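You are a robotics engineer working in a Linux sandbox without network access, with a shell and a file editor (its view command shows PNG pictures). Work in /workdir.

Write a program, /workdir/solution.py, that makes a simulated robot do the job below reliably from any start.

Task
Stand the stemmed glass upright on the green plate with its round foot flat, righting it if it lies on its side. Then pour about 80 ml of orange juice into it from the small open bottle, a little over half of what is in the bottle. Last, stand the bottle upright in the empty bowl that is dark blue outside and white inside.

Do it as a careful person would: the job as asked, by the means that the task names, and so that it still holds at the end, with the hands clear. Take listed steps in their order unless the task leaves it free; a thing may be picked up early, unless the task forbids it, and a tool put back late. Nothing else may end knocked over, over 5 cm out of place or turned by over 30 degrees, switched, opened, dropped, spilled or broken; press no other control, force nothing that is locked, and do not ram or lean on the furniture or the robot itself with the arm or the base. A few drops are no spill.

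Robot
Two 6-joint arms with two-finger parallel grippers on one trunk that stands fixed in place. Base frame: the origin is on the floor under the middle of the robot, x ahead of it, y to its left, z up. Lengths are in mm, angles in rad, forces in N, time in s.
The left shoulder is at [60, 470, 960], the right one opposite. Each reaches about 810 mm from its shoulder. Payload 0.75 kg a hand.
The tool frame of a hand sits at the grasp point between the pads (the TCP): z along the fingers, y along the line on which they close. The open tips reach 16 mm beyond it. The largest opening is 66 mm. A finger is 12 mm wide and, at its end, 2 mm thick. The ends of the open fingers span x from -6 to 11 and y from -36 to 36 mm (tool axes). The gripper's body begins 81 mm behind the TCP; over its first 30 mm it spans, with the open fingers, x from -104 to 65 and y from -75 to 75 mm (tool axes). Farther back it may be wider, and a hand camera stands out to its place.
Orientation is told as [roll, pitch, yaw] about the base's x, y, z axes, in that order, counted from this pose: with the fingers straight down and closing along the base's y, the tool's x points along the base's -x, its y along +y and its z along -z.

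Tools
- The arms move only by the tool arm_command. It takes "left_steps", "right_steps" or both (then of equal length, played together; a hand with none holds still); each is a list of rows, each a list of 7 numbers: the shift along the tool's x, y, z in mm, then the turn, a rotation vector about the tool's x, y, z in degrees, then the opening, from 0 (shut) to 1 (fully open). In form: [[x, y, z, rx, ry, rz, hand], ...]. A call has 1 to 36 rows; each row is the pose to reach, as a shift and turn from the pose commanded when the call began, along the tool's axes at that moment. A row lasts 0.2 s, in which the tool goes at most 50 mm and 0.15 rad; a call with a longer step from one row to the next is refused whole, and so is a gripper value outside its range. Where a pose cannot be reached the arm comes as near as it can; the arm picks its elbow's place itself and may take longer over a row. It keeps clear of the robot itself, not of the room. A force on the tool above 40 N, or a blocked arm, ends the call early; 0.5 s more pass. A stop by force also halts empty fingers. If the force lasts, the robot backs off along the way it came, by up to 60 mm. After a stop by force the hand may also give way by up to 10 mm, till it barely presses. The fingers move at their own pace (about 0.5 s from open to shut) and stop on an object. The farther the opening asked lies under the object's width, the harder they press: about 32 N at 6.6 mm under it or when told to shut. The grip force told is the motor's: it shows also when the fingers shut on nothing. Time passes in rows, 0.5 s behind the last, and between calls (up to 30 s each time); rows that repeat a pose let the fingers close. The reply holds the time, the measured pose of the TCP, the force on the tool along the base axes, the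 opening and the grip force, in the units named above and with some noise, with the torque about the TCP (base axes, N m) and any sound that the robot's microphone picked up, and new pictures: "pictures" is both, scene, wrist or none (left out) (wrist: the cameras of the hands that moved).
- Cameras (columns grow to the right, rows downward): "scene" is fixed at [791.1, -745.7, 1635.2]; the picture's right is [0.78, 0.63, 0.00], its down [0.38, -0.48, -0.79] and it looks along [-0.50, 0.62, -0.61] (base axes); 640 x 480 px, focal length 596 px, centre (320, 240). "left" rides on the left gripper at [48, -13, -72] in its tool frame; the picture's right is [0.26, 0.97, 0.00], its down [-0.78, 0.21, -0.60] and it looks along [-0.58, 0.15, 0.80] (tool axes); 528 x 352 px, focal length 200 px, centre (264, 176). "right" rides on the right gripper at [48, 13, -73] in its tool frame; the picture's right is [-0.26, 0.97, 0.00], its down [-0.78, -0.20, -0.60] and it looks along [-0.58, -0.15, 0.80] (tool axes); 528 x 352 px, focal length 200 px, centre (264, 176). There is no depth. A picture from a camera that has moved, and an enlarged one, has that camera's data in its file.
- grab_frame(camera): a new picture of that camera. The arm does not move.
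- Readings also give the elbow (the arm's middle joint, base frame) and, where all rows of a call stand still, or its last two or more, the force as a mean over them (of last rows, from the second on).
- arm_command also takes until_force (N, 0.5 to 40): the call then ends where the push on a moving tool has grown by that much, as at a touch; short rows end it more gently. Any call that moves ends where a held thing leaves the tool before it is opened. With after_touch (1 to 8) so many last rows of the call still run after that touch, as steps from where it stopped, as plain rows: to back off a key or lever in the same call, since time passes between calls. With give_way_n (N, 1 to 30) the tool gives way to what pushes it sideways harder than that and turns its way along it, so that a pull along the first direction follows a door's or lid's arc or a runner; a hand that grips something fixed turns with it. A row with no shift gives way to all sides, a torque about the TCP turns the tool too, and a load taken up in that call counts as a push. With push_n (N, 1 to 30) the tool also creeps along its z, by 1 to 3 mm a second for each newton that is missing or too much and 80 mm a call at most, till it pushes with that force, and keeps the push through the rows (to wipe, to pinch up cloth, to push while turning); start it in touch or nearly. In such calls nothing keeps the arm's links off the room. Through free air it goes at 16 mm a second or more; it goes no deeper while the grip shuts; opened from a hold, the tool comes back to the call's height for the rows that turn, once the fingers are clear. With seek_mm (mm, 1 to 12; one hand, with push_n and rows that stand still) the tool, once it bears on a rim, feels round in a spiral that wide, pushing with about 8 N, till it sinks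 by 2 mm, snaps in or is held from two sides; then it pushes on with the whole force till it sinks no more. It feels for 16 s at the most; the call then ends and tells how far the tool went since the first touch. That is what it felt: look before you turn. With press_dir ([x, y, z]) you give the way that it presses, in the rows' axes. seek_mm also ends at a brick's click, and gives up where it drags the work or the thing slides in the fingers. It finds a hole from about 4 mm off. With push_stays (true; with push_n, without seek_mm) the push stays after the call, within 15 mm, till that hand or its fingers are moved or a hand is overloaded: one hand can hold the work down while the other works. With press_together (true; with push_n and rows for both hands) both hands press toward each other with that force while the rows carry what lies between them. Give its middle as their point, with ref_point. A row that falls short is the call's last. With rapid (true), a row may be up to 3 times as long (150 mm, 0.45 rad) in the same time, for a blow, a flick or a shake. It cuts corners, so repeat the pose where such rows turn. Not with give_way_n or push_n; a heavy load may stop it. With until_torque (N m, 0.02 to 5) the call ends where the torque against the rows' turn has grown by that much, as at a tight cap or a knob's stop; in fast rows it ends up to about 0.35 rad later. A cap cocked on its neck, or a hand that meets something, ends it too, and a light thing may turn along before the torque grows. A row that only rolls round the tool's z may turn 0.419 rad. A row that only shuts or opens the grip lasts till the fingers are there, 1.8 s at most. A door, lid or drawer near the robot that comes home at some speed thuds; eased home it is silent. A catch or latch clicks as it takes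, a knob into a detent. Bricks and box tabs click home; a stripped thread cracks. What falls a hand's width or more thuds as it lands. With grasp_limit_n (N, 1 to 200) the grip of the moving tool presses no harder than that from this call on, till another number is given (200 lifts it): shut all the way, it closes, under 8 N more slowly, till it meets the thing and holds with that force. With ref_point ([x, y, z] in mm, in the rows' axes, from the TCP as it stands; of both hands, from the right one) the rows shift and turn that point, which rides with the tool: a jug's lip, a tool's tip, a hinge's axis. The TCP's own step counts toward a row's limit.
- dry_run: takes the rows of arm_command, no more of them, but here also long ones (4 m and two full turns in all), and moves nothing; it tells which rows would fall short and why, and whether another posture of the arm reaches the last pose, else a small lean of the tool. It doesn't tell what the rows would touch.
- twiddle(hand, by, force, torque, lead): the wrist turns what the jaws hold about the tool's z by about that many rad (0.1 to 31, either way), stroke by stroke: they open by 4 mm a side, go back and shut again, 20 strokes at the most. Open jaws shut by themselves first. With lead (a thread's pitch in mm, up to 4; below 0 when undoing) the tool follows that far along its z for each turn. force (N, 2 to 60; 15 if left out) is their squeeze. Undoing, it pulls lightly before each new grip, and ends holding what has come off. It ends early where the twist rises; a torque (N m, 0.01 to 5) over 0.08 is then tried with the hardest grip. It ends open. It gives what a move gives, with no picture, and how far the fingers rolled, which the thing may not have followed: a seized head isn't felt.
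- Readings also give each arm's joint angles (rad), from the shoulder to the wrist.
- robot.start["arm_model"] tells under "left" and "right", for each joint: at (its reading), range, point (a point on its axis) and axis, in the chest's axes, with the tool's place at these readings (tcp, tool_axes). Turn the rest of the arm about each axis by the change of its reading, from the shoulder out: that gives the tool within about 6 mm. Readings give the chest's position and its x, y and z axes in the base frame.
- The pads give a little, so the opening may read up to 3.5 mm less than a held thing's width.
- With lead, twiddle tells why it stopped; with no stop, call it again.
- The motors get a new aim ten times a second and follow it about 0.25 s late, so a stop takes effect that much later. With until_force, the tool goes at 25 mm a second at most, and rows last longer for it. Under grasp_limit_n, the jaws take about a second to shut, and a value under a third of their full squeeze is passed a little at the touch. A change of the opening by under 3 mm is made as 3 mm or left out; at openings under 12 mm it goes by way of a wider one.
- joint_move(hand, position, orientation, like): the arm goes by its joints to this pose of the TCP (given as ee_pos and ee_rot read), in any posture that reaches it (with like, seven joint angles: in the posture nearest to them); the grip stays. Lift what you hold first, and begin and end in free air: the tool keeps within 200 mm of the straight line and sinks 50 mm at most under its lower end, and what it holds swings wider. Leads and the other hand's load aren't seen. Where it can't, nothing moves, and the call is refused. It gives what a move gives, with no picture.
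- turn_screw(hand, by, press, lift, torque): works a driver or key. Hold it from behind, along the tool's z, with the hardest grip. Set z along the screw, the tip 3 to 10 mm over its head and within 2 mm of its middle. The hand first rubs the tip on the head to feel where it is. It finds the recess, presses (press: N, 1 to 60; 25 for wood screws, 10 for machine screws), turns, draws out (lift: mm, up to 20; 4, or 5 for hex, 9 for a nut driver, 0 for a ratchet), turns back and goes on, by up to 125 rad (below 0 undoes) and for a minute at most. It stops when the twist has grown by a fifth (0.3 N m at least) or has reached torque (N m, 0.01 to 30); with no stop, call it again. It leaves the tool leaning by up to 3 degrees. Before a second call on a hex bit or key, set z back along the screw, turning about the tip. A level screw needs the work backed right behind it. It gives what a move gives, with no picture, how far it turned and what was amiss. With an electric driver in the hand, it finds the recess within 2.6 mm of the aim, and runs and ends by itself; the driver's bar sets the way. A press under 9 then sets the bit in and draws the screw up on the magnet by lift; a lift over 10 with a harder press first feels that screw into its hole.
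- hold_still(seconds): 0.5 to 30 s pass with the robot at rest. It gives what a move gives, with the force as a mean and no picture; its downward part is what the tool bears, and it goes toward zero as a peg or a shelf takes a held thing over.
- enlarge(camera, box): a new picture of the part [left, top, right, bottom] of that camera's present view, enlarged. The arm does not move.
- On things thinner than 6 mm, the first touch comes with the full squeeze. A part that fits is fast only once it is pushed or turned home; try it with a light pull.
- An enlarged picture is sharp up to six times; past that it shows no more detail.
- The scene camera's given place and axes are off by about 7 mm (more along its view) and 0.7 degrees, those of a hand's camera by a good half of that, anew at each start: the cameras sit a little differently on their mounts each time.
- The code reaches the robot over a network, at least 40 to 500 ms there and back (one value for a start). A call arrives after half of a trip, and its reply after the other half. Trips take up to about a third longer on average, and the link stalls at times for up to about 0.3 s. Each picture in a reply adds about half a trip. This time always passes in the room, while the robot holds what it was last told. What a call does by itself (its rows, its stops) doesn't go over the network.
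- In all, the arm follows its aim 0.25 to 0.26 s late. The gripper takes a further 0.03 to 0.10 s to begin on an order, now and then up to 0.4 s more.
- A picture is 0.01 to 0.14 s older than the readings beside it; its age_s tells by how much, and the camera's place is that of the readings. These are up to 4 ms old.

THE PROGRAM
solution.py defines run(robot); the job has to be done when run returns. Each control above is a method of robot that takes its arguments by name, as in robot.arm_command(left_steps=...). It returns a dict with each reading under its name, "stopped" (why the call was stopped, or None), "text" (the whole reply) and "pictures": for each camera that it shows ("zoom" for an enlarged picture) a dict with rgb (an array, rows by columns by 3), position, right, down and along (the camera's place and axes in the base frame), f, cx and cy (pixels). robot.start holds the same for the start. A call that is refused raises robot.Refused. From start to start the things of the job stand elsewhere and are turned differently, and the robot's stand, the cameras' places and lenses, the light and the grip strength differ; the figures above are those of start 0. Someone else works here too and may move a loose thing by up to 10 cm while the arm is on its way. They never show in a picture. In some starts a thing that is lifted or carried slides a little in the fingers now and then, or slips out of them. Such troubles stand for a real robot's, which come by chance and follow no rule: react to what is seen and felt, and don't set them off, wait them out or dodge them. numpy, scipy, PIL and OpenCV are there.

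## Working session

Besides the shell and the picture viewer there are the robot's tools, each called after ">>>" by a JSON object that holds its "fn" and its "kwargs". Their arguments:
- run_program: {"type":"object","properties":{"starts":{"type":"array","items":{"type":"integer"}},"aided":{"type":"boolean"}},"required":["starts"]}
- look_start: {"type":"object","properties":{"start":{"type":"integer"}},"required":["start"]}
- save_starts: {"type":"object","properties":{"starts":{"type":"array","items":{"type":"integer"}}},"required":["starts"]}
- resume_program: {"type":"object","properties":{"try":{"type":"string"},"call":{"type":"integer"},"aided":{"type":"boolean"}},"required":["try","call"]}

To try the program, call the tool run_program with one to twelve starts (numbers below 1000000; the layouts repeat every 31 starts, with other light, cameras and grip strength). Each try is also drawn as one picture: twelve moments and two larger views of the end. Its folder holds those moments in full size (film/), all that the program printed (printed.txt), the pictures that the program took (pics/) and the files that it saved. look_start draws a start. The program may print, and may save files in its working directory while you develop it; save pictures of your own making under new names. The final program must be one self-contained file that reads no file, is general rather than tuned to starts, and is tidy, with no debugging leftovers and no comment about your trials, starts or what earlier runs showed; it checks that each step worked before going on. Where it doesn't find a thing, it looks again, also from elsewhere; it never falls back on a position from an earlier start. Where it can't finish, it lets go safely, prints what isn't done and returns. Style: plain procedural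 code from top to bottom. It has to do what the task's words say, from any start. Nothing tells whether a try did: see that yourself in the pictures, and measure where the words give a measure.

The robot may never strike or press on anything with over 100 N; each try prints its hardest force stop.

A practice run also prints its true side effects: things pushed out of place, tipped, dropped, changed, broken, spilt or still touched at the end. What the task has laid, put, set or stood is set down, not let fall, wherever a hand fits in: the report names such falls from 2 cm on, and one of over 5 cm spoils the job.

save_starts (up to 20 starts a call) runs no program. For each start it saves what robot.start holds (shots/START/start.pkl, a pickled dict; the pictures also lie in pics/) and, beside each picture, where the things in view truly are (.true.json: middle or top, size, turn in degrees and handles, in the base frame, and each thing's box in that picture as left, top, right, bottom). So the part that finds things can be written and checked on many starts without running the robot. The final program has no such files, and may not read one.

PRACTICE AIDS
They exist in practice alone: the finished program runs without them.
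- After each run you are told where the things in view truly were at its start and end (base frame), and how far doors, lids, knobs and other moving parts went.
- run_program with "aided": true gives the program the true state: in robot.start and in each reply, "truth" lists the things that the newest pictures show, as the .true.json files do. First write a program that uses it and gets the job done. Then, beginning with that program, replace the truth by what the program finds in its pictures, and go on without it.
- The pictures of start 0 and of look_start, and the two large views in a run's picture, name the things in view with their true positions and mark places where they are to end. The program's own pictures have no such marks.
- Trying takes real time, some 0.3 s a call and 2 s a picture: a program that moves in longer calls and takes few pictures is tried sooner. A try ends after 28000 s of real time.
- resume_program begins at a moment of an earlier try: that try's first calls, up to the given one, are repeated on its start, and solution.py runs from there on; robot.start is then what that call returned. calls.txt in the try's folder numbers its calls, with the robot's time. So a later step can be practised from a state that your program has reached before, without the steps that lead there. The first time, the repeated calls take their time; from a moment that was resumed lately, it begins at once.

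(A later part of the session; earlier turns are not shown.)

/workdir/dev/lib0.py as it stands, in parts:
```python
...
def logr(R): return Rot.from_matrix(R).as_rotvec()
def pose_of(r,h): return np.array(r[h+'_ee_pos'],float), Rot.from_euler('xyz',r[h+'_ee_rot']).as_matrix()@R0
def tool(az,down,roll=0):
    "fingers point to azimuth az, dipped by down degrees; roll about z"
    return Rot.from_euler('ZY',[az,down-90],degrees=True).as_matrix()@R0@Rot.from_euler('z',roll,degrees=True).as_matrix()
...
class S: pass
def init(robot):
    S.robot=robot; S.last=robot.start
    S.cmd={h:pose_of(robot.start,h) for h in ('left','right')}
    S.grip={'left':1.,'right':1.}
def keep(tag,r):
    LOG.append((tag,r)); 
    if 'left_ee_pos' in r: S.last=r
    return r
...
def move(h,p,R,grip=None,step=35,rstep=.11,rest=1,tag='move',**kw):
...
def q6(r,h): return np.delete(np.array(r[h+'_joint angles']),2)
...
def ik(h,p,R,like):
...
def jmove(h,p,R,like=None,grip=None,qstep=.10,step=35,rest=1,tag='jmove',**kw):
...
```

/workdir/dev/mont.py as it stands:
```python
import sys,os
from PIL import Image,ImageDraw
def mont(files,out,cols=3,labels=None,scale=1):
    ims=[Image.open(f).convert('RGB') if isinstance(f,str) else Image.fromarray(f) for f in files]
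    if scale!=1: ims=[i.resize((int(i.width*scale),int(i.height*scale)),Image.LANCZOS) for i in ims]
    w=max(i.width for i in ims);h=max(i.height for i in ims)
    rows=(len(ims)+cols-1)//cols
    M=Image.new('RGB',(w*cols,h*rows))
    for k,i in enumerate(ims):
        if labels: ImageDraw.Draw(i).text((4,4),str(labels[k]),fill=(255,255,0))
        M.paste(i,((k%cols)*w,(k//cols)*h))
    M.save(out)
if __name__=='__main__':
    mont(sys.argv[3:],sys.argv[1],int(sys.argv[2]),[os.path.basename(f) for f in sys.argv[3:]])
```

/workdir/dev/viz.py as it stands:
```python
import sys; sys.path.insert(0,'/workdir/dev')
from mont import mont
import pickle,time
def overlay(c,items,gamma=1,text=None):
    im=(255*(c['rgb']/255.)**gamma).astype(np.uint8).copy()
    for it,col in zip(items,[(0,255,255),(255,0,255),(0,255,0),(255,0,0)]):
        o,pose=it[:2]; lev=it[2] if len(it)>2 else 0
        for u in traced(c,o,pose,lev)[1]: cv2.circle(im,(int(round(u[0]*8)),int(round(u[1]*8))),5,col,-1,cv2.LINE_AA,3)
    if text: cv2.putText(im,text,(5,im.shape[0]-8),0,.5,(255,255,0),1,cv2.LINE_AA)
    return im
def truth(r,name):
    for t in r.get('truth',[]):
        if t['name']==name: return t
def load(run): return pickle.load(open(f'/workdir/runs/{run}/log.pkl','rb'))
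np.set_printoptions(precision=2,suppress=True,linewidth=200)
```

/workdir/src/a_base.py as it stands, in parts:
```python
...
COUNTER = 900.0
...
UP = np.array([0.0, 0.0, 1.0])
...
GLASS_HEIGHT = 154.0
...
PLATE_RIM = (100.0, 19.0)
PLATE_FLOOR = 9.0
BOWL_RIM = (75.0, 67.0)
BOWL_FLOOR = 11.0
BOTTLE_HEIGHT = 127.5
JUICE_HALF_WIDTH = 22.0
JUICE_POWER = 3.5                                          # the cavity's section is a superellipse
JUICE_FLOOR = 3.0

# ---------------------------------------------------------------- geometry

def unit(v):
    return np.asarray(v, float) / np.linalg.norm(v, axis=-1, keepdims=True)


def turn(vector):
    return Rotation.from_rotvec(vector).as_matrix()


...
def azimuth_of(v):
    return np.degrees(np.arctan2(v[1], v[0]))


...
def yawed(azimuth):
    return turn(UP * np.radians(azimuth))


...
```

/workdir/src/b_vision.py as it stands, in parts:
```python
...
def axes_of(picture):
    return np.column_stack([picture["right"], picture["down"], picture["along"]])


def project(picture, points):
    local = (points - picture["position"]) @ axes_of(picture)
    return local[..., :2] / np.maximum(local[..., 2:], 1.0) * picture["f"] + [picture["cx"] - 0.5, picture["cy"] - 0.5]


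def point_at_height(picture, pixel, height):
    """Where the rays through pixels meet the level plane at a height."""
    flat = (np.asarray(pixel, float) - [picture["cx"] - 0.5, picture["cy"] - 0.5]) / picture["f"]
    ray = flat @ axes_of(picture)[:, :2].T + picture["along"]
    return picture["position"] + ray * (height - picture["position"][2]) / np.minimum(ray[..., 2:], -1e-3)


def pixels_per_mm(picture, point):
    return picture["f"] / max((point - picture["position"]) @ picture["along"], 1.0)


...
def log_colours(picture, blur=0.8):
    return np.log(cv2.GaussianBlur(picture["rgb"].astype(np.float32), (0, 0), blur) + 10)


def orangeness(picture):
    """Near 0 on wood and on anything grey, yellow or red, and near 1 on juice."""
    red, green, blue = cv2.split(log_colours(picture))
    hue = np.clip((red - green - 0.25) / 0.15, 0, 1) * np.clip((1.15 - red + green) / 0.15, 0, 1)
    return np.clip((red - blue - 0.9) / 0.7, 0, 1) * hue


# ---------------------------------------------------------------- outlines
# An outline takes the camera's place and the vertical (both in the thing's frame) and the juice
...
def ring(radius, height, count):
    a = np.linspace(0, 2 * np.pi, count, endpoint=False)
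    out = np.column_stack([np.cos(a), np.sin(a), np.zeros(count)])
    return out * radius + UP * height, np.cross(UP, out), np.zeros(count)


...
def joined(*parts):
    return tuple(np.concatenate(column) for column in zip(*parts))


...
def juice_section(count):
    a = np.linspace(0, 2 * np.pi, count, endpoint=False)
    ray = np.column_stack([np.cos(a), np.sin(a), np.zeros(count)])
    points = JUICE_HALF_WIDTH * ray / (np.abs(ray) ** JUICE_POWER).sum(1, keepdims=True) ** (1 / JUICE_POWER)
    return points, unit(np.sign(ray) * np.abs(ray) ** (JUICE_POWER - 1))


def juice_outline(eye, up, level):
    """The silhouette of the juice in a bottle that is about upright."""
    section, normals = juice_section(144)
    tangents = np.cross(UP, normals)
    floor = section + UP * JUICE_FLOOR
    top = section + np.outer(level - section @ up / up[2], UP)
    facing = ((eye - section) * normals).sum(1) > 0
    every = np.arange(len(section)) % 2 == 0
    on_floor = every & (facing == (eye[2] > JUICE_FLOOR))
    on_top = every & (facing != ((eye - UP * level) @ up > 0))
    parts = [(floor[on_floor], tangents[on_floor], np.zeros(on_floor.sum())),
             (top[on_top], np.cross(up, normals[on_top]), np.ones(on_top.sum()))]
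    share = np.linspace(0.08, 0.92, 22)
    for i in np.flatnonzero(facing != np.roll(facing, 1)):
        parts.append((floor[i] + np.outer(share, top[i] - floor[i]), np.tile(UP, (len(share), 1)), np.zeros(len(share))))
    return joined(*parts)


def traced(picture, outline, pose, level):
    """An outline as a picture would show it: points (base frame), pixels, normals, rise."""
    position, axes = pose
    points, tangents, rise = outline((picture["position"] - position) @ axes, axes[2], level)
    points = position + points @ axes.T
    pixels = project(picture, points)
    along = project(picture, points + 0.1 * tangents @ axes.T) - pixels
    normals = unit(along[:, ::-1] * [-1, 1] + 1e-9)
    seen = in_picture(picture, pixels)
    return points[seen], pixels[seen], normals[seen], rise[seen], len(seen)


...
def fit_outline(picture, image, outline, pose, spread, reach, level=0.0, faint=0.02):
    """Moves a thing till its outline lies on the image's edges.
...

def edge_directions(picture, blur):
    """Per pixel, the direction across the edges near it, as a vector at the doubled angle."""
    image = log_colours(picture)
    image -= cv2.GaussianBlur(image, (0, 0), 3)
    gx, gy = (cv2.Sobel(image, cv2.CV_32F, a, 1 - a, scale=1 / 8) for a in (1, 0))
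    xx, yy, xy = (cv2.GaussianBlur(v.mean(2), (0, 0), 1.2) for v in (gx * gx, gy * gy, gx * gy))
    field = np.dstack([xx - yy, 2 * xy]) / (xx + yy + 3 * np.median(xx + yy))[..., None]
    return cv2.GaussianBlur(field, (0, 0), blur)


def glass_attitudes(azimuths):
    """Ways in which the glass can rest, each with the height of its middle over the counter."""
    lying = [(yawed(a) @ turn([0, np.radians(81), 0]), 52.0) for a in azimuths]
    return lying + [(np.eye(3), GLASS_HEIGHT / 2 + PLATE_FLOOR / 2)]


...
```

View /workdir/dev/v.png

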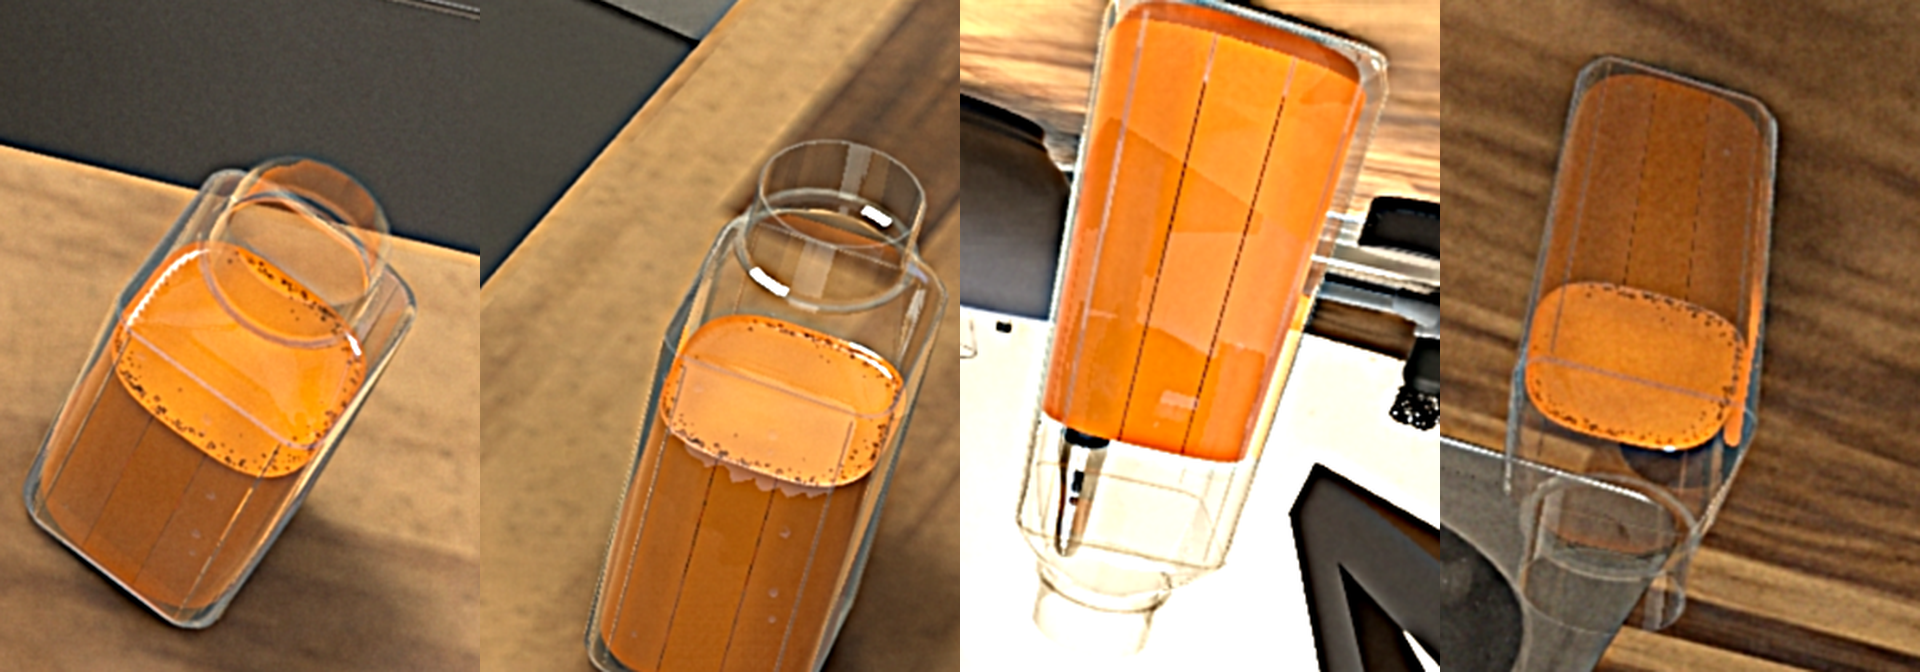

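```bash
cd /workdir; python3 - <<'E'
s=open('src/a_base.py').read()
s=s.replace("BOTTLE_HEIGHT = 127.5\n","""BOTTLE_HALF_WIDTH = 24.0
BOTTLE_CHAMFER = 5.5
BOTTLE_SHOULDER = 100.0
BOTTLE_NECK = (18.0, 112.0)
BOTTLE_MOUTH = (17.0, 127.5)
""").replace("JUICE_POWER = 3.5","JUICE_POWER = 3.2")
open('src/a_base.py','w').write(s)
s=open('src/b_vision.py').read()
a=s.index('def juice_outline'); b=s.index('def traced')
s=s[:a]+'''def bottle_section():
    a, b = BOTTLE_HALF_WIDTH, BOTTLE_HALF_WIDTH - BOTTLE_CHAMFER
    side = np.array([(a, y, 0) for y in np.linspace(-b, b, 12)] + [((a + b) / 2, (a + b) / 2, 0)])
    out = np.array([(1, 0, 0)] * 12 + [unit((1, 1, 0))])
    quarters = [yawed(k * 90).T for k in range(4)]
    return np.vstack([side @ q for q in quarters]), np.vstack([out @ q for q in quarters])


def column(eye, section, normals, low, tops, rises):
    """What shows of an upright column: the near edge of its base, its two flanks, its top edge."""
    tangents = np.cross(UP, normals)
    floor, top = section + UP * low, section + np.outer(tops, UP)
    facing = ((eye - section) * normals).sum(1) > 0
    on_floor = facing | (eye[2] < low)
    on_top = facing | (eye[2] > tops.mean() + 15)
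    parts = [(floor[on_floor], tangents[on_floor], np.zeros(on_floor.sum())),
             (top[on_top], unit(np.roll(top, -1, 0) - np.roll(top, 1, 0))[on_top], np.full(on_top.sum(), rises))]
    aside = np.cross(section - eye, eye)[:, 2] / np.linalg.norm((section - eye)[:, :2], axis=1)
    share = np.linspace(0.1, 0.9, 16)
    for i in (aside.argmin(), aside.argmax()):
        parts.append((floor[i] + np.outer(share, top[i] - floor[i]), np.tile(UP, (16, 1)), np.zeros(16)))
    return joined(*parts)


def bottle_outline(eye, up, level):
    """The bottle, about upright, with its juice."""
    wall, wall_normals = bottle_section()
    juice, juice_normals = juice_section(88)
    return joined(column(eye, wall, wall_normals, 1.0, np.full(len(wall), BOTTLE_SHOULDER), 0.0),
                  column(eye, juice, juice_normals, JUICE_FLOOR, level - juice @ up / up[2], 1.0),
                  ring(*BOTTLE_NECK, 30), ring(*BOTTLE_MOUTH, 30))


'''+s[b:]
a=s.index('def glass_attitudes')
s=s[:a]+'''def offsets_within(radius, step, lifts=(0,)):
    steps = np.arange(-(radius // step), radius // step + 1) * step
    return np.array([(x, y, z) for x in steps for y in steps for z in lifts if np.hypot(x, y) <= radius])


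def search(picture, outline, guesses, offsets, grain, spread, tries=8):
    """Lays each guess (pose, level) on the picture at all offsets, and fits the likeliest of them.

    Gives the best fit as fit_outline does.
    """
    blur = max(grain / 2 * pixels_per_mm(picture, guesses[0][0][0]), 0.8)
    field = edge_directions(picture)
    field = cv2.GaussianBlur(field, (0, 0), blur) - cv2.GaussianBlur(field, (0, 0), 4 * blur)
    camera = axes_of(picture)
    moved = (offsets @ camera).astype(np.float32)[:, None]
    found = []
    for (position, axes), level in guesses:
        points, tangents, _ = outline((picture["position"] - position) @ axes, axes[2], level)
        points, tangents = position + points[::2] @ axes.T, tangents[::2] @ axes.T
        along = project(picture, points + 0.1 * tangents) - project(picture, points)
        doubled = 2 * np.arctan2(along[:, 0], -along[:, 1])
        local = ((points - picture["position"]) @ camera).astype(np.float32) + moved
        pixels = local[..., :2] / np.maximum(local[..., 2:], 1) * np.float32(picture["f"])
        pixels += np.float32([picture["cx"] - 0.5, picture["cy"] - 0.5])
        values = cv2.remap(field, pixels, None, cv2.INTER_LINEAR)
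        scores = (values[..., 0] @ np.cos(doubled) + values[..., 1] @ np.sin(doubled)) / len(points)
        for _ in range(2):
            best = scores.argmax()
            found.append((scores[best], (position + offsets[best], axes), level))
            scores[np.linalg.norm(offsets - offsets[best], axis=1) < 5 * grain] = -1
    found.sort(key=lambda f: -f[0])
    image = log_colours(picture)
    fits = [fit_outline(picture, image, outline, pose, spread, grain, level) for _, pose, level in found[:tries]]
    return max(fits, key=lambda f: f[2])


def resting_glasses(place):
    """Guesses of the glass with its middle over a place: lying in any direction, or standing."""
    lying = [yawed(a) @ turn([0, np.radians(80), 0]) for a in range(0, 360, 10)]
    middle = np.array([place[0], place[1], COUNTER + 52])
    standing = np.array([place[0], place[1], COUNTER + PLATE_FLOOR / 2])
    return [((middle - axes[:, 2] * GLASS_HEIGHT / 2, axes), 0) for axes in lying] + [((standing, np.eye(3)), 0)]

'''
s=s.replace("def edge_directions(picture, blur):","def edge_directions(picture):").replace("""    field = np.dstack([xx - yy, 2 * xy]) / (xx + yy + 3 * np.median(xx + yy))[..., None]
    return cv2.GaussianBlur(field, (0, 0), blur)""","""    return np.dstack([xx - yy, 2 * xy]) / (xx + yy + 3 * np.median(xx + yy))[..., None]""")
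s=s.replace("return tuple(np.concatenate(column) for column in zip(*parts))","return tuple(np.concatenate(field) for field in zip(*parts))")
open('src/b_vision.py','w').write(s)
E
cat > dev/t.py <<'E'
for f in ('src/a_base.py','src/b_vision.py','dev/viz.py'): exec(open(f).read())
data=[];ims=[]
for s in (0,1,3,5,6,12,14,20):
    D=dict(load(f'006_start{s}')); st=D['start']; t=truth(st,'juice bottle'); g=np.array(t['centre'])
    for tag in ('juice bottle','b1z'):
        c=D[tag]['pictures']['zoom']; p=g*[1,1,0]+[0,0,900]
        sp=(20,20,.5,.7,.7,20,15) if tag[0]=='j' else (20,20,10,3,3,20,15)
        pose,lev,m=search(c,bottle_outline,[((p,yawed(t['yaw'])),l) for l in range(60,90,3)],offsets_within(40,2,(0,) if tag[0]=='j' else (-15,-7,0,7,15)),2.5,sp)
        data.append([c,log_colours(c),pose,lev,sp,s,tag,t])
def score(d,keep=False):
    global JUICE_HALF_WIDTH,JUICE_POWER,JUICE_FLOOR,BOTTLE_HALF_WIDTH,BOTTLE_CHAMFER,BOTTLE_SHOULDER,BOTTLE_NECK,BOTTLE_MOUTH
    JUICE_HALF_WIDTH,JUICE_POWER,JUICE_FLOOR,BOTTLE_HALF_WIDTH,BOTTLE_CHAMFER,BOTTLE_SHOULDER=d[:6]; BOTTLE_NECK=d[6:8]; BOTTLE_MOUTH=d[8:10]; tot=[]
    for e in data:
        p0=(e[2][0]*[1,1,0]+[0,0,900],yawed(azimuth_of(e[2][1][:,0]))) if e[6][0]=='j' else e[2]
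        pose,lev,m=fit_outline(e[0],e[1],bottle_outline,p0,e[4],1.5,e[3],.03)
        if keep: e[2]=pose;e[3]=lev
        tot.append(m)
    return np.mean(tot)
d=np.array([22,3.2,3,24,5.5,100,18,112,17,127.5]); best=score(d,True); sc=[.4,.3,1,.4,1,2,.5,1.5,.5,1]
for st in (2,1,1,.5,.5):
    for i in range(10):
        for sg in (1,-1):
            while True:
                e=d.copy(); e[i]+=sg*st*sc[i]; v=score(e)
                if v>best: best,d=v,e
                else: break
    best=score(d,True); print(d,best)
for c,o,pose,lev,sp,s,tag,t in data:
    print(s,tag,(pose[0]+[0,0,64]-t['centre']).round(1),'yawerr',round((azimuth_of(pose[1][:,0])-t['yaw']+45)%90-45,1),'lev',round(lev,1))
    if s in (0,1,6,20): ims.append(overlay(c,[(bottle_outline,pose,lev)])[:,140:-140])
mont(ims[::2]+ims[1::2],'dev/v.png',4,scale=1.2)
E
time python3 dev/t.py
```

```text
[ 23.6   3.2   5.   24.    5.5  96.   19.  112.   16.  127.5] 0.4176534179632725
[ 23.2   3.2  -1.   23.6   5.5  94.   18.5 112.   16.  127.5] 0.460580485097991
[ 23.2   3.2   0.   23.6   4.5  94.   18.  112.   16.  127.5] 0.47122919067779667
[ 23.4    3.2    0.    23.6    4.5   94.    18.25 112.    16.   127.5 ] 0.47597855549745244
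[ 23.4    3.2    0.    23.6    4.5   94.    18.25 112.    16.   127.5 ] 0.4756753425789486
0 juice bottle [-31.2  19.4  -0. ] yawerr 3.3 lev 69.6
0 b1z [-1.7  2.  -6.5] yawerr 0.3 lev 70.5
1 juice bottle [ 12.7 -12.6  -0.5] yawerr 1.9 lev 69.9
1 b1z [ 7.  -9.5 20.1] yawerr -6.4 lev 74.5
3 juice bottle [ 6.4 -1.6  0.1] yawerr 0.0 lev 70.4
3 b1z [ 4.9 -9.7  8.4] yawerr -0.0 lev 70.3
5 juice bottle [ 1.4 -0.5 -0.1] yawerr 0.8 lev 69.8
5 b1z [ 9.6 -7.2  5.4] yawerr -2.3 lev 76.0
6 juice bottle [ 3.4 -3.3 -0.1] yawerr 0.5 lev 70.3
6 b1z [ 3.   6.7 -3.5] yawerr -0.7 lev 70.6
12 juice bottle [24.  -0.1  0.3] yawerr -0.2 lev 70.6
12 b1z [ 7.3 -0.8  8.7] yawerr 1.5 lev 70.6
14 juice bottle [-1.7  8.2 -0. ] yawerr 0.2 lev 69.4
14 b1z [ 6.2 18.1  1.8] yawerr -0.6 lev 70.4
20 juice bottle [-3.  -2.5  0.2] yawerr 0.1 lev 70.0
20 b1z [1.8 3.8 6.2] yawerr -2.3 lev 75.4
real	1m31.064s
user	1m34.271s
sys	0m0.321s
```

View /workdir/dev/v.png

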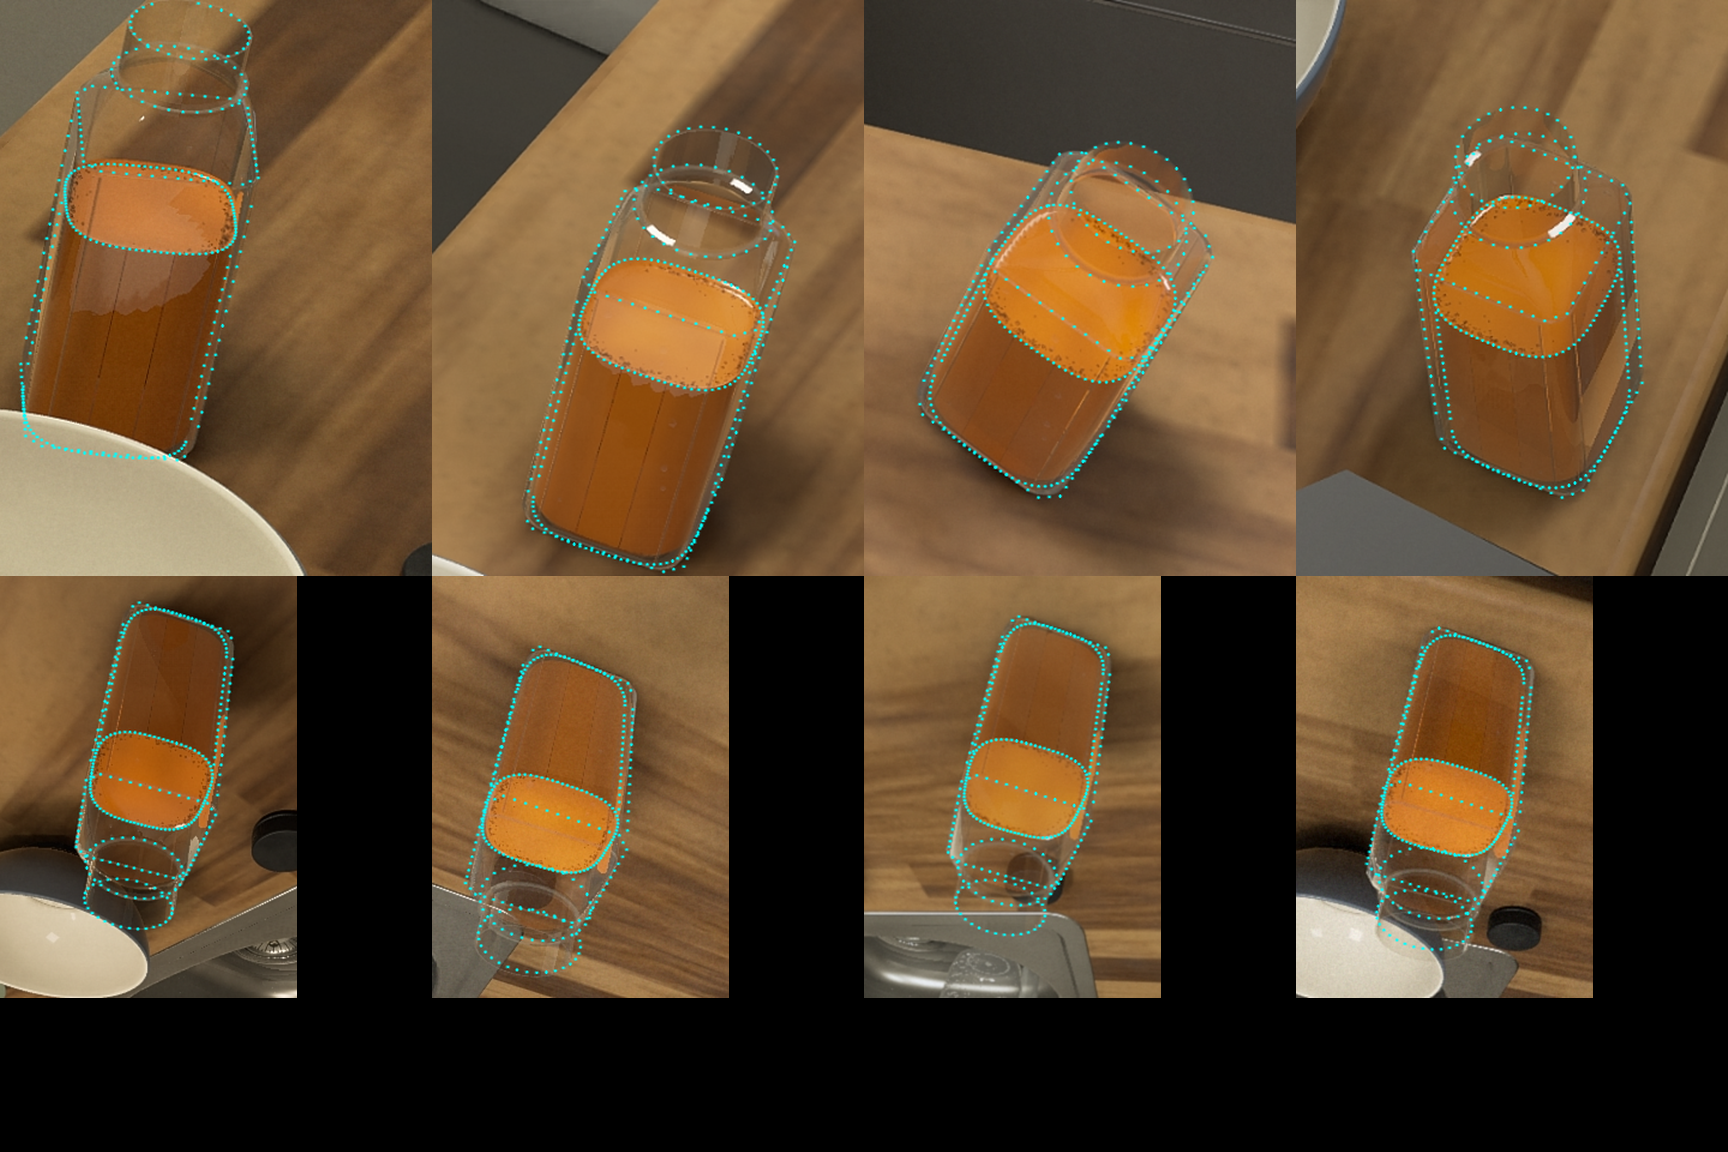

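```bash
cd /workdir; python3 - <<'E'
s=open('src/a_base.py').read()
a=s.index('BOTTLE_HALF_WIDTH'); b=s.index('\n\n# ------',a)
s=s[:a]+'''BOTTLE_HALF_WIDTH = 23.8
BOTTLE_CHAMFER = 4.5
BOTTLE_SHOULDER = 94.0
BOTTLE_NECK = (18.2, 112.0)
BOTTLE_MOUTH = (16.0, 127.5)
JUICE_HALF_WIDTH = 23.2
JUICE_POWER = 3.2                                          # the cavity's section is a superellipse
JUICE_FLOOR = 2.0
'''+s[b:]
open('src/a_base.py','w').write(s)
s=open('src/b_vision.py').read()
a=s.index('def orangeness'); b=s.index('# ---------------------------------------------------------------- outlines')
s=s[:a]+'''def ramp(values, low, high):
    return np.clip((values - low) / (high - low), 0, 1)


def orangeness(picture):
    red, green, blue = cv2.split(log_colours(picture))
    return ramp(red - blue, 0.9, 1.6) * ramp(red - green, 0.25, 0.4) * ramp(red - green, 1.15, 1.0)


def greenness(picture):
    red, green, blue = cv2.split(log_colours(picture))
    return ramp(green - red, -0.08, 0.0) * ramp(2 * green - red - blue, 0.1, 0.22) * ramp(green, 3.7, 4.1)


def whiteness(picture):
    red, green, blue = cv2.split(log_colours(picture))
    return ramp(np.abs(red - blue), 0.6, 0.4) * ramp(2 * green - red - blue, 0.3, 0.2) * ramp(blue, 4.3, 4.8)


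'''+s[b:]
s+='''
def colour_spots(picture, colour, radius, height, around, within, count):
    """The likeliest places of a level disc of a colour, as (contrast with its surroundings, place)."""
    places = offsets_within(within, radius / 8) + [around[0], around[1], height]
    inside = np.vstack([ring(radius * share, 0, n)[0] for share, n in ((0.25, 6), (0.55, 12), (0.85, 18))])
    outside = ring(radius * 1.25, 0, 24)[0]
    means = [cv2.remap(colour, project(picture, places[:, None] + points).astype(np.float32), None,
                       cv2.INTER_LINEAR).mean(1) for points in (inside, outside)]
    scores = means[0] - means[1]
    spots = []
    for _ in range(count):
        best = scores.argmax()
        spots.append((scores[best], places[best]))
        scores[np.linalg.norm(places - places[best], axis=1) < radius] = -1
    return spots


def find_dish(picture, colour, outline, rim, around, within, slack):
    """Pose of the plate or the bowl, or None. slack: the camera's error in mm and degrees."""
    image = log_colours(picture)
    spread = (25, 25, slack[0], slack[1], slack[1], 1, 1)
    best, most = None, 0.0
    for contrast, place in colour_spots(picture, colour(picture), rim[0], COUNTER + rim[1], around, within, 4):
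        if contrast > 0.3:
            guess = (place - UP * rim[1], np.eye(3))
            pose, _, match = fit_outline(picture, image, outline, guess, spread, 6 + slack[0] / 2, faint=0.05)
            if match > 0.35 and contrast * match > most:
                best, most = pose, contrast * match
            DBG.append((round(contrast,2),round(match,2),pose[0].round()))
    return best

'''
open('src/b_vision.py','w').write(s)
E
cat > dev/t.py <<'E'
for f in ('src/a_base.py','src/b_vision.py','dev/viz.py'): exec(open(f).read())
import json,os
for s in sorted(int(x) for x in os.listdir('shots')):
    if not os.path.exists(f'shots/{s}/start.pkl'): continue
    c=pickle.load(open(f'shots/{s}/start.pkl','rb'))['pictures']['scene']
    T={t['name']:np.array(t['centre']) for t in json.load(open(f'shots/{s}/pics/000_scene.true.json'))['things']}
    o=[];t0=time.time()
    for n,col,ol,rim in (('side plate',greenness,plate_outline,PLATE_RIM),('cereal bowl',whiteness,bowl_outline,BOWL_RIM)):
        DBG=[]; p=find_dish(c,col,ol,rim,(350,0),520,(3,1))
        o.append((None if p is None else (p[0]-T[n])[:2].round().tolist(),[(float(round(float(a),2)),float(b)) for a,b,_ in DBG]))
    sp=colour_spots(c,orangeness(c)*ramp(log_colours(c)[...,0],4.6,5.2),22,965,(350,0),230,2) +colour_spots(c,orangeness(c)*ramp(log_colours(c)[...,0],4.6,5.2),22,965,(400,250),230,2)
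    print(s,*o,[(round(float(a),2),(p-T['juice bottle'])[:2].round().tolist()) for a,p in sp[2:]],round(time.time()-t0,1))
E
time python3 dev/t.py
```

```text
0 ([-21.0, 5.0], [(0.99, 0.8)]) ([-27.0, 14.0], [(1.0, 0.95), (0.47, 0.15), (0.46, 0.24), (0.45, 0.16)]) [(0.38, [-2.0, -58.0]), (0.28, [-10.0, -36.0])] 0.4
1 ([16.0, -5.0], [(0.98, 0.77)]) ([13.0, -9.0], [(0.99, 0.92), (0.57, 0.24), (0.53, 0.22), (0.47, 0.14)]) [(0.42, [20.0, -55.0]), (0.31, [30.0, -74.0])] 0.3
2 ([-2.0, 14.0], [(1.0, 0.75)]) ([-1.0, 15.0], [(0.97, 0.89), (0.5, 0.16), (0.45, 0.13), (0.45, 0.21)]) [(0.61, [3.0, 14.0]), (0.28, [14.0, -5.0])] 0.3
3 ([4.0, -4.0], [(0.85, 0.66)]) ([4.0, -2.0], [(1.0, 0.91), (0.48, 0.23), (0.48, 0.17), (0.45, 0.31)]) [(0.55, [6.0, -5.0]), (0.36, [12.0, -27.0])] 0.4
4 ([2.0, -17.0], [(1.0, 0.67)]) ([3.0, -24.0], [(0.99, 0.86), (0.56, 0.3), (0.52, 0.2), (0.52, 0.18)]) [(0.58, [10.0, -36.0]), (0.35, [48.0, -90.0])] 0.3
5 ([4.0, -1.0], [(0.99, 0.84)]) ([4.0, -1.0], [(0.94, 0.9), (0.41, 0.11), (0.33, 0.15), (0.31, 0.35)]) [(0.57, [4.0, -1.0]), (0.13, [23.0, -12.0])] 0.3
6 ([-2.0, -2.0], [(0.81, 0.62)]) ([-0.0, -2.0], [(0.71, 0.83), (0.62, 0.21), (0.57, 0.21), (0.45, 0.18)]) [(0.43, [7.0, -2.0]), (0.36, [26.0, -13.0])] 0.4
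7 ([-24.0, 1.0], [(0.43, 0.8)]) ([-27.0, 4.0], [(0.98, 0.92), (0.54, 0.26), (0.53, 0.21), (0.45, 0.32)]) [(0.37, [-27.0, -36.0]), (0.21, [-27.0, -14.0])] 0.3
8 ([-17.0, -1.0], [(1.0, 0.78)]) ([-19.0, 4.0], [(0.96, 0.91), (0.56, 0.19), (0.55, 0.16), (0.55, 0.15)]) [(0.73, [-19.0, 7.0]), (0.28, [-2.0, -10.0])] 0.3
9 ([-8.0, 13.0], [(0.96, 0.7)]) ([-9.0, 18.0], [(0.94, 0.88), (0.55, 0.23), (0.53, 0.18), (0.53, 0.25)]) [(0.54, [-10.0, 19.0]), (0.2, [6.0, 2.0])] 0.3
10 ([-12.0, -11.0], [(0.99, 0.72)]) ([-15.0, -7.0], [(0.97, 0.93), (0.46, 0.23), (0.36, 0.23), (0.33, 0.17)]) [(0.7, [-20.0, -8.0]), (0.22, [-23.0, -30.0])] 0.3
11 ([2.0, 4.0], [(0.88, 0.69)]) ([2.0, 7.0], [(1.0, 0.92), (0.54, 0.18), (0.53, 0.26), (0.5, 0.15)]) [(0.39, [15.0, -27.0]), (0.17, [4.0, 23.0])] 0.3
12 ([20.0, -2.0], [(0.97, 0.77), (0.32, 0.18)]) ([24.0, -1.0], [(0.79, 0.94), (0.42, 0.1), (0.42, 0.22), (0.35, 0.19)]) [(0.38, [21.0, 3.0]), (0.24, [2.0, -8.0])] 0.4
13 ([-5.0, -10.0], [(0.99, 0.74)]) ([-8.0, -12.0], [(1.0, 0.94), (0.56, 0.17), (0.39, 0.17), (0.38, 0.34)]) [(0.72, [-7.0, -12.0]), (0.28, [12.0, -1.0])] 0.3
14 ([0.0, 11.0], [(0.95, 0.82), (0.31, 0.21)]) ([-2.0, 8.0], [(0.96, 0.85), (0.54, 0.37), (0.42, 0.27), (0.35, 0.22)]) [(0.21, [-2.0, 5.0]), (0.09, [10.0, 24.0])] 0.3
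16 ([6.0, -5.0], [(0.93, 0.78)]) ([9.0, -1.0], [(1.0, 0.91), (0.48, 0.26), (0.47, 0.28), (0.45, 0.15)]) [(0.56, [21.0, -36.0]), (0.55, [26.0, -66.0])] 0.3
17 ([7.0, 5.0], [(1.0, 0.73)]) ([8.0, 8.0], [(0.83, 0.93), (0.51, 0.33), (0.48, 0.22), (0.47, 0.21)]) [(0.26, [12.0, 3.0]), (0.14, [24.0, -16.0])] 0.3
18 ([11.0, 2.0], [(0.99, 0.83), (0.31, 0.21)]) ([10.0, -0.0], [(0.92, 0.89), (0.42, 0.33), (0.32, 0.24)]) [(0.57, [7.0, -3.0]), (0.17, [13.0, -25.0])] 0.4
19 ([1.0, -0.0], [(0.89, 0.71)]) ([5.0, -8.0], [(0.98, 0.84), (0.6, 0.14), (0.52, 0.25), (0.48, 0.21)]) [(0.44, [18.0, -62.0]), (0.3, [30.0, -81.0])] 0.4
20 ([-3.0, -5.0], [(0.95, 0.78)]) ([-2.0, -3.0], [(0.83, 0.94), (0.45, 0.24), (0.43, 0.17), (0.36, 0.23)]) [(0.59, [-0.0, -0.0]), (0.16, [-3.0, 22.0])] 0.3
21 ([8.0, 11.0], [(0.99, 0.83)]) ([7.0, 17.0], [(1.0, 0.92), (0.5, 0.27), (0.41, 0.2), (0.4, 0.32)]) [(0.68, [6.0, 20.0]), (0.28, [9.0, -2.0])] 0.3
22 ([13.0, 3.0], [(1.0, 0.78)]) ([13.0, 4.0], [(1.0, 0.94), (0.56, 0.21), (0.48, 0.24), (0.48, 0.15)]) [(0.74, [17.0, 4.0]), (0.19, [14.0, -18.0])] 0.3
23 ([-5.0, -15.0], [(0.97, 0.82)]) ([-5.0, -12.0], [(0.95, 0.95), (0.5, 0.18), (0.45, 0.3), (0.41, 0.19)]) [(0.47, [-5.0, -15.0]), (0.11, [-5.0, -37.0])] 0.3
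24 ([12.0, 21.0], [(0.96, 0.79)]) ([11.0, 18.0], [(1.0, 0.95), (0.52, 0.17), (0.41, 0.14), (0.37, 0.24)]) [(0.21, [18.0, 25.0]), (0.15, [7.0, 6.0])] 0.4
25 ([-9.0, -3.0], [(0.96, 0.83)]) ([-13.0, 6.0], [(1.0, 0.94), (0.44, 0.23), (0.34, 0.17)]) [(0.24, [-16.0, -63.0]), (0.17, [-18.0, 14.0])] 0.4
26 ([-5.0, 28.0], [(1.0, 0.84)]) ([-6.0, 35.0], [(1.0, 0.95), (0.48, 0.11), (0.42, 0.28), (0.41, 0.35)]) [(0.62, [-7.0, 46.0]), (0.27, [-26.0, -3.0])] 0.4
27 ([-7.0, -8.0], [(0.99, 0.81)]) ([-6.0, -9.0], [(0.92, 0.85), (0.55, 0.19), (0.49, 0.2), (0.48, 0.12)]) [(0.7, [3.0, -11.0]), (0.2, [14.0, -30.0])] 0.4
28 ([6.0, -13.0], [(1.0, 0.85), (0.33, 0.21)]) ([6.0, -11.0], [(0.83, 0.93), (0.57, 0.27), (0.42, 0.17), (0.41, 0.31)]) [(0.0, [-208.0, -56.0]), (0.0, [-208.0, -34.0])] 0.4
29 ([4.0, -21.0], [(0.96, 0.77)]) ([4.0, -24.0], [(0.92, 0.9), (0.49, 0.11), (0.44, 0.2), (0.4, 0.36)]) [(0.45, [6.0, -30.0]), (0.14, [8.0, -52.0])] 0.3
30 ([-13.0, -9.0], [(0.98, 0.79)]) ([-9.0, -8.0], [(0.98, 0.94), (0.56, 0.22), (0.5, 0.19), (0.45, 0.22)]) [(0.61, [-12.0, -6.0]), (0.26, [-22.0, -25.0])] 0.4
31 ([3.0, -10.0], [(0.79, 0.79)]) ([5.0, -13.0], [(1.0, 0.89), (0.6, 0.34), (0.54, 0.33), (0.44, 0.27)]) [(0.29, [28.0, -60.0]), (0.19, [39.0, -80.0])] 0.4
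32 ([-9.0, 2.0], [(0.97, 0.85)]) ([-5.0, 2.0], [(1.0, 0.93), (0.45, 0.34), (0.36, 0.2), (0.32, 0.14)]) [(0.63, [-5.0, 3.0]), (0.17, [6.0, -16.0])] 0.3
33 ([-1.0, -6.0], [(1.0, 0.83)]) ([-0.0, -8.0], [(0.91, 0.89), (0.57, 0.21), (0.33, 0.29), (0.3, 0.24)]) [(0.11, [17.0, 6.0]), (0.07, [-8.0, -8.0])] 0.3
34 ([8.0, 5.0], [(0.89, 0.8)]) ([11.0, 5.0], [(0.9, 0.86), (0.61, 0.19), (0.4, 0.2), (0.34, 0.18)]) [(0.3, [15.0, 3.0]), (0.27, [1.0, -19.0])] 0.4
35 ([3.0, 24.0], [(0.84, 0.59)]) ([2.0, 37.0], [(1.0, 0.89), (0.55, 0.22), (0.55, 0.19), (0.52, 0.26)]) [(0.46, [-4.0, 47.0]), (0.4, [24.0, -22.0])] 0.3
36 ([-4.0, 2.0], [(0.99, 0.85)]) ([-1.0, 1.0], [(0.85, 0.94), (0.46, 0.27), (0.42, 0.26), (0.37, 0.33)]) [(0.54, [1.0, 7.0]), (0.22, [-2.0, 29.0])] 0.4
37 ([-4.0, 7.0], [(0.64, 0.74)]) ([-3.0, 17.0], [(0.97, 0.92), (0.6, 0.24), (0.54, 0.19), (0.49, 0.27)]) [(0.34, [-10.0, -10.0]), (0.23, [7.0, -54.0])] 0.4
38 ([6.0, 3.0], [(0.98, 0.79)]) ([7.0, 2.0], [(0.72, 0.87), (0.5, 0.17), (0.46, 0.31), (0.43, 0.07)]) [(0.33, [11.0, -3.0]), (0.18, [25.0, -22.0])] 0.4
real	0m13.968s
user	0m13.286s
sys	0m1.192s
```

```bash
cd /workdir; cat > dev/t.py <<'E'
for f in ('src/a_base.py','src/b_vision.py','dev/viz.py'): exec(open(f).read())
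import json,os
res=[]
for s in sorted(int(x) for x in os.listdir('shots')):
    if not os.path.exists(f'shots/{s}/start.pkl'): continue
    c=pickle.load(open(f'shots/{s}/start.pkl','rb'))['pictures']['scene']
    T={t['name']:t for t in json.load(open(f'shots/{s}/pics/000_scene.true.json'))['things']}
    l,t,r,b=T['juice bottle']['box']; M=np.zeros((480,640),bool); M[max(t-6,0):b+6,max(l-6,0):r+6]=1
    P=point_at_height(c,np.dstack(np.meshgrid(np.arange(640),np.arange(480))),950); W=(P[...,0]<720)&(P[...,0]>200)&(abs(P[...,1])<750)
    x=cv2.GaussianBlur(c['rgb'].astype(np.float32),(0,0),2.0); R,G,B=cv2.split(x)
    o=[]
    for f in (R-B,R-1.5*B,R-2*B,R-.5*G-B,R-.5*G-1.5*B,R-G,R-.7*G-.7*B):
        f2=f-0.5*cv2.medianBlur(np.clip(f,0,255).astype(np.uint8),61)
        o+= [f[M].max()/f[W&~M].max(), f2[M].max()/f2[W&~M].max()]
    res.append(o)
    l,t,r,b=T['side plate']['box']; pc=np.median(log_colours(c)[(t+b)//2-8:(t+b)//2+8,(l+r)//2-8:(l+r)//2+8].reshape(-1,3),0)
    res[-1]+=[pc[1]-pc[0],2*pc[1]-pc[0]-pc[2],pc[1]]
res=np.array(res); print(res.min(0)); print(np.median(res,0)); print(res.max(0))
E
time python3 dev/t.py
```

```text
[  0.98   1.01   0.96   0.94   1.     1.08   1.1    1.21 -74.29 -74.29   0.79   0.94   1.15   1.2   -0.03   0.07   4.92]
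[1.89 1.87 2.96 2.81 5.85 5.83 3.37 3.26 9.11 9.11 1.23 1.29 2.85 2.94 0.06 0.26 5.14]
[ 2.32  2.29  4.42  4.95 18.72 18.72  5.53  5.5  88.73 88.73  2.15  1.87  4.89  4.83  0.13  0.3   5.31]
real	0m2.403s
user	0m2.380s
sys	0m0.196s
```

```bash
cd /workdir; cat dev/lib0.py > solution.py; cat >> solution.py <<'E'
def run(robot):
    init(robot); st=keep('start',robot.start)
    import io,contextlib
    out=open('dbg.txt','w')
    with contextlib.redirect_stdout(out):
        h='right'
        def show(tag,r):
            q,Q=pose_of(r,h); p,R=S.cmd[h]
            print('  ',tag,r['time'],(q-p).round(1),np.degrees(logr(Q@R.T)).round(1),((q6(r,h)-ik(h,p,R,q6(r,h)))*1000).round(),r[h+'_contact_force'])
        def watch(n=3):
            show('now',S.last)
            for k in range(n): show('hold',keep('h',robot.hold_still(seconds=1.0)))
        R=tool(35,12)
        jmove(h,[470,-180,1150],R,like=[.6,0,2,0,-.3,0]); watch()
        move(h,[470,-180,1070],R); watch()
        move(h,[470,-180,1065],R); watch(1)
        move(h,[470,-180,1060],R); watch(1)
        move(h,[470,-180,1065],R); watch(1)
        move(h,[470,-180,1070],R); watch(1)
        move(h,[470,-180,1150],R,step=10); watch()
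        move(h,[475,-180,1150],R); watch(1)
        move(h,[475,-175,1150],R); watch(1)
        move(h,[560,-120,1150],R); watch()
        move(h,[560,-120,1080],R,step=8,rest=0,until_force=3); watch(1)
        move(h,[560,-120,1150],R,step=8,rest=0,until_force=3); watch(1)
        print(S.last['text'])
    out.close()
E
```

```text
(no output)
```

>>> {"fn": "run_program", "kwargs": {"starts": [8], "aided": true}}

```text
start 8: the program ran to its end; ended at 56 s after 32 calls; force stops 0; side effects: none; picture: runs/007_start8/film.png
truly, at the start (base frame, mm): coupe glass middle [467.0, -332.0, 948.0], turned -160.0 degrees; side plate middle [459.0, -132.0, 910.0], turned 110.0 degrees; juice bottle middle [430.0, 276.0, 964.0], turned -36.0 degrees; cereal bowl middle [515.0, 110.0, 934.0], turned -90.0 degrees; lid middle [480.0, -480.0, 1007.0], turned -90.0 degrees; tea tin middle [480.0, -480.0, 956.0], turned -90.0 degrees; bottle cap middle [570.0, 290.0, 908.0], turned -90.0 degrees
truly, at the end (base frame, mm): coupe glass middle [467.0, -332.0, 948.0], turned -160.0 degrees; side plate middle [459.0, -132.0, 910.0], turned 110.0 degrees; juice bottle middle [430.0, 276.0, 964.0], turned -36.0 degrees; cereal bowl middle [515.0, 110.0, 934.0], turned -90.0 degrees; spray rocker middle [797.0, 16.0, 1151.0], turned to 0.0 degrees (shut 12.0, open 0.0); pause button middle [806.0, 10.0, 1177.0], slid to -0.0 (shut 3.0, open 0.0); spray head middle [813.0, 4.0, 1139.0], slid to -0.0 (shut 0.0, open 150.0); lid middle [480.0, -480.0, 1007.0], turned -90.0 degrees; cut glass carafe middle [844.0, -263.0, 994.0], turned -82.0 degrees; tea tin middle [480.0, -480.0, 956.0], turned -90.0 degrees; bottle cap middle [570.0, 290.0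, 908.0], turned -90.0 degrees; tap spout middle [945.0, -70.0, 1191.0], turned to -29.3 degrees (shut -29.0, open 75.0)
truly, parts that move: spray rocker turns from 12 (shut) to 0 (open) degrees: 0 at the start, 0 to 0 on the way, 0 at the end; pause button slides from 3 (shut) to 0 (open) mm: -0 at the start, -0 to -0 on the way, -0 at the end; spray head slides from 0 (shut) to 150 (open) mm: -0 at the start, -0 to -0 on the way, -0 at the end; tap spout turns from -29 (shut) to 75 (open) degrees: -29.3 at the start, -29.3 to -29.3 on the way, -29.3 at the end
```

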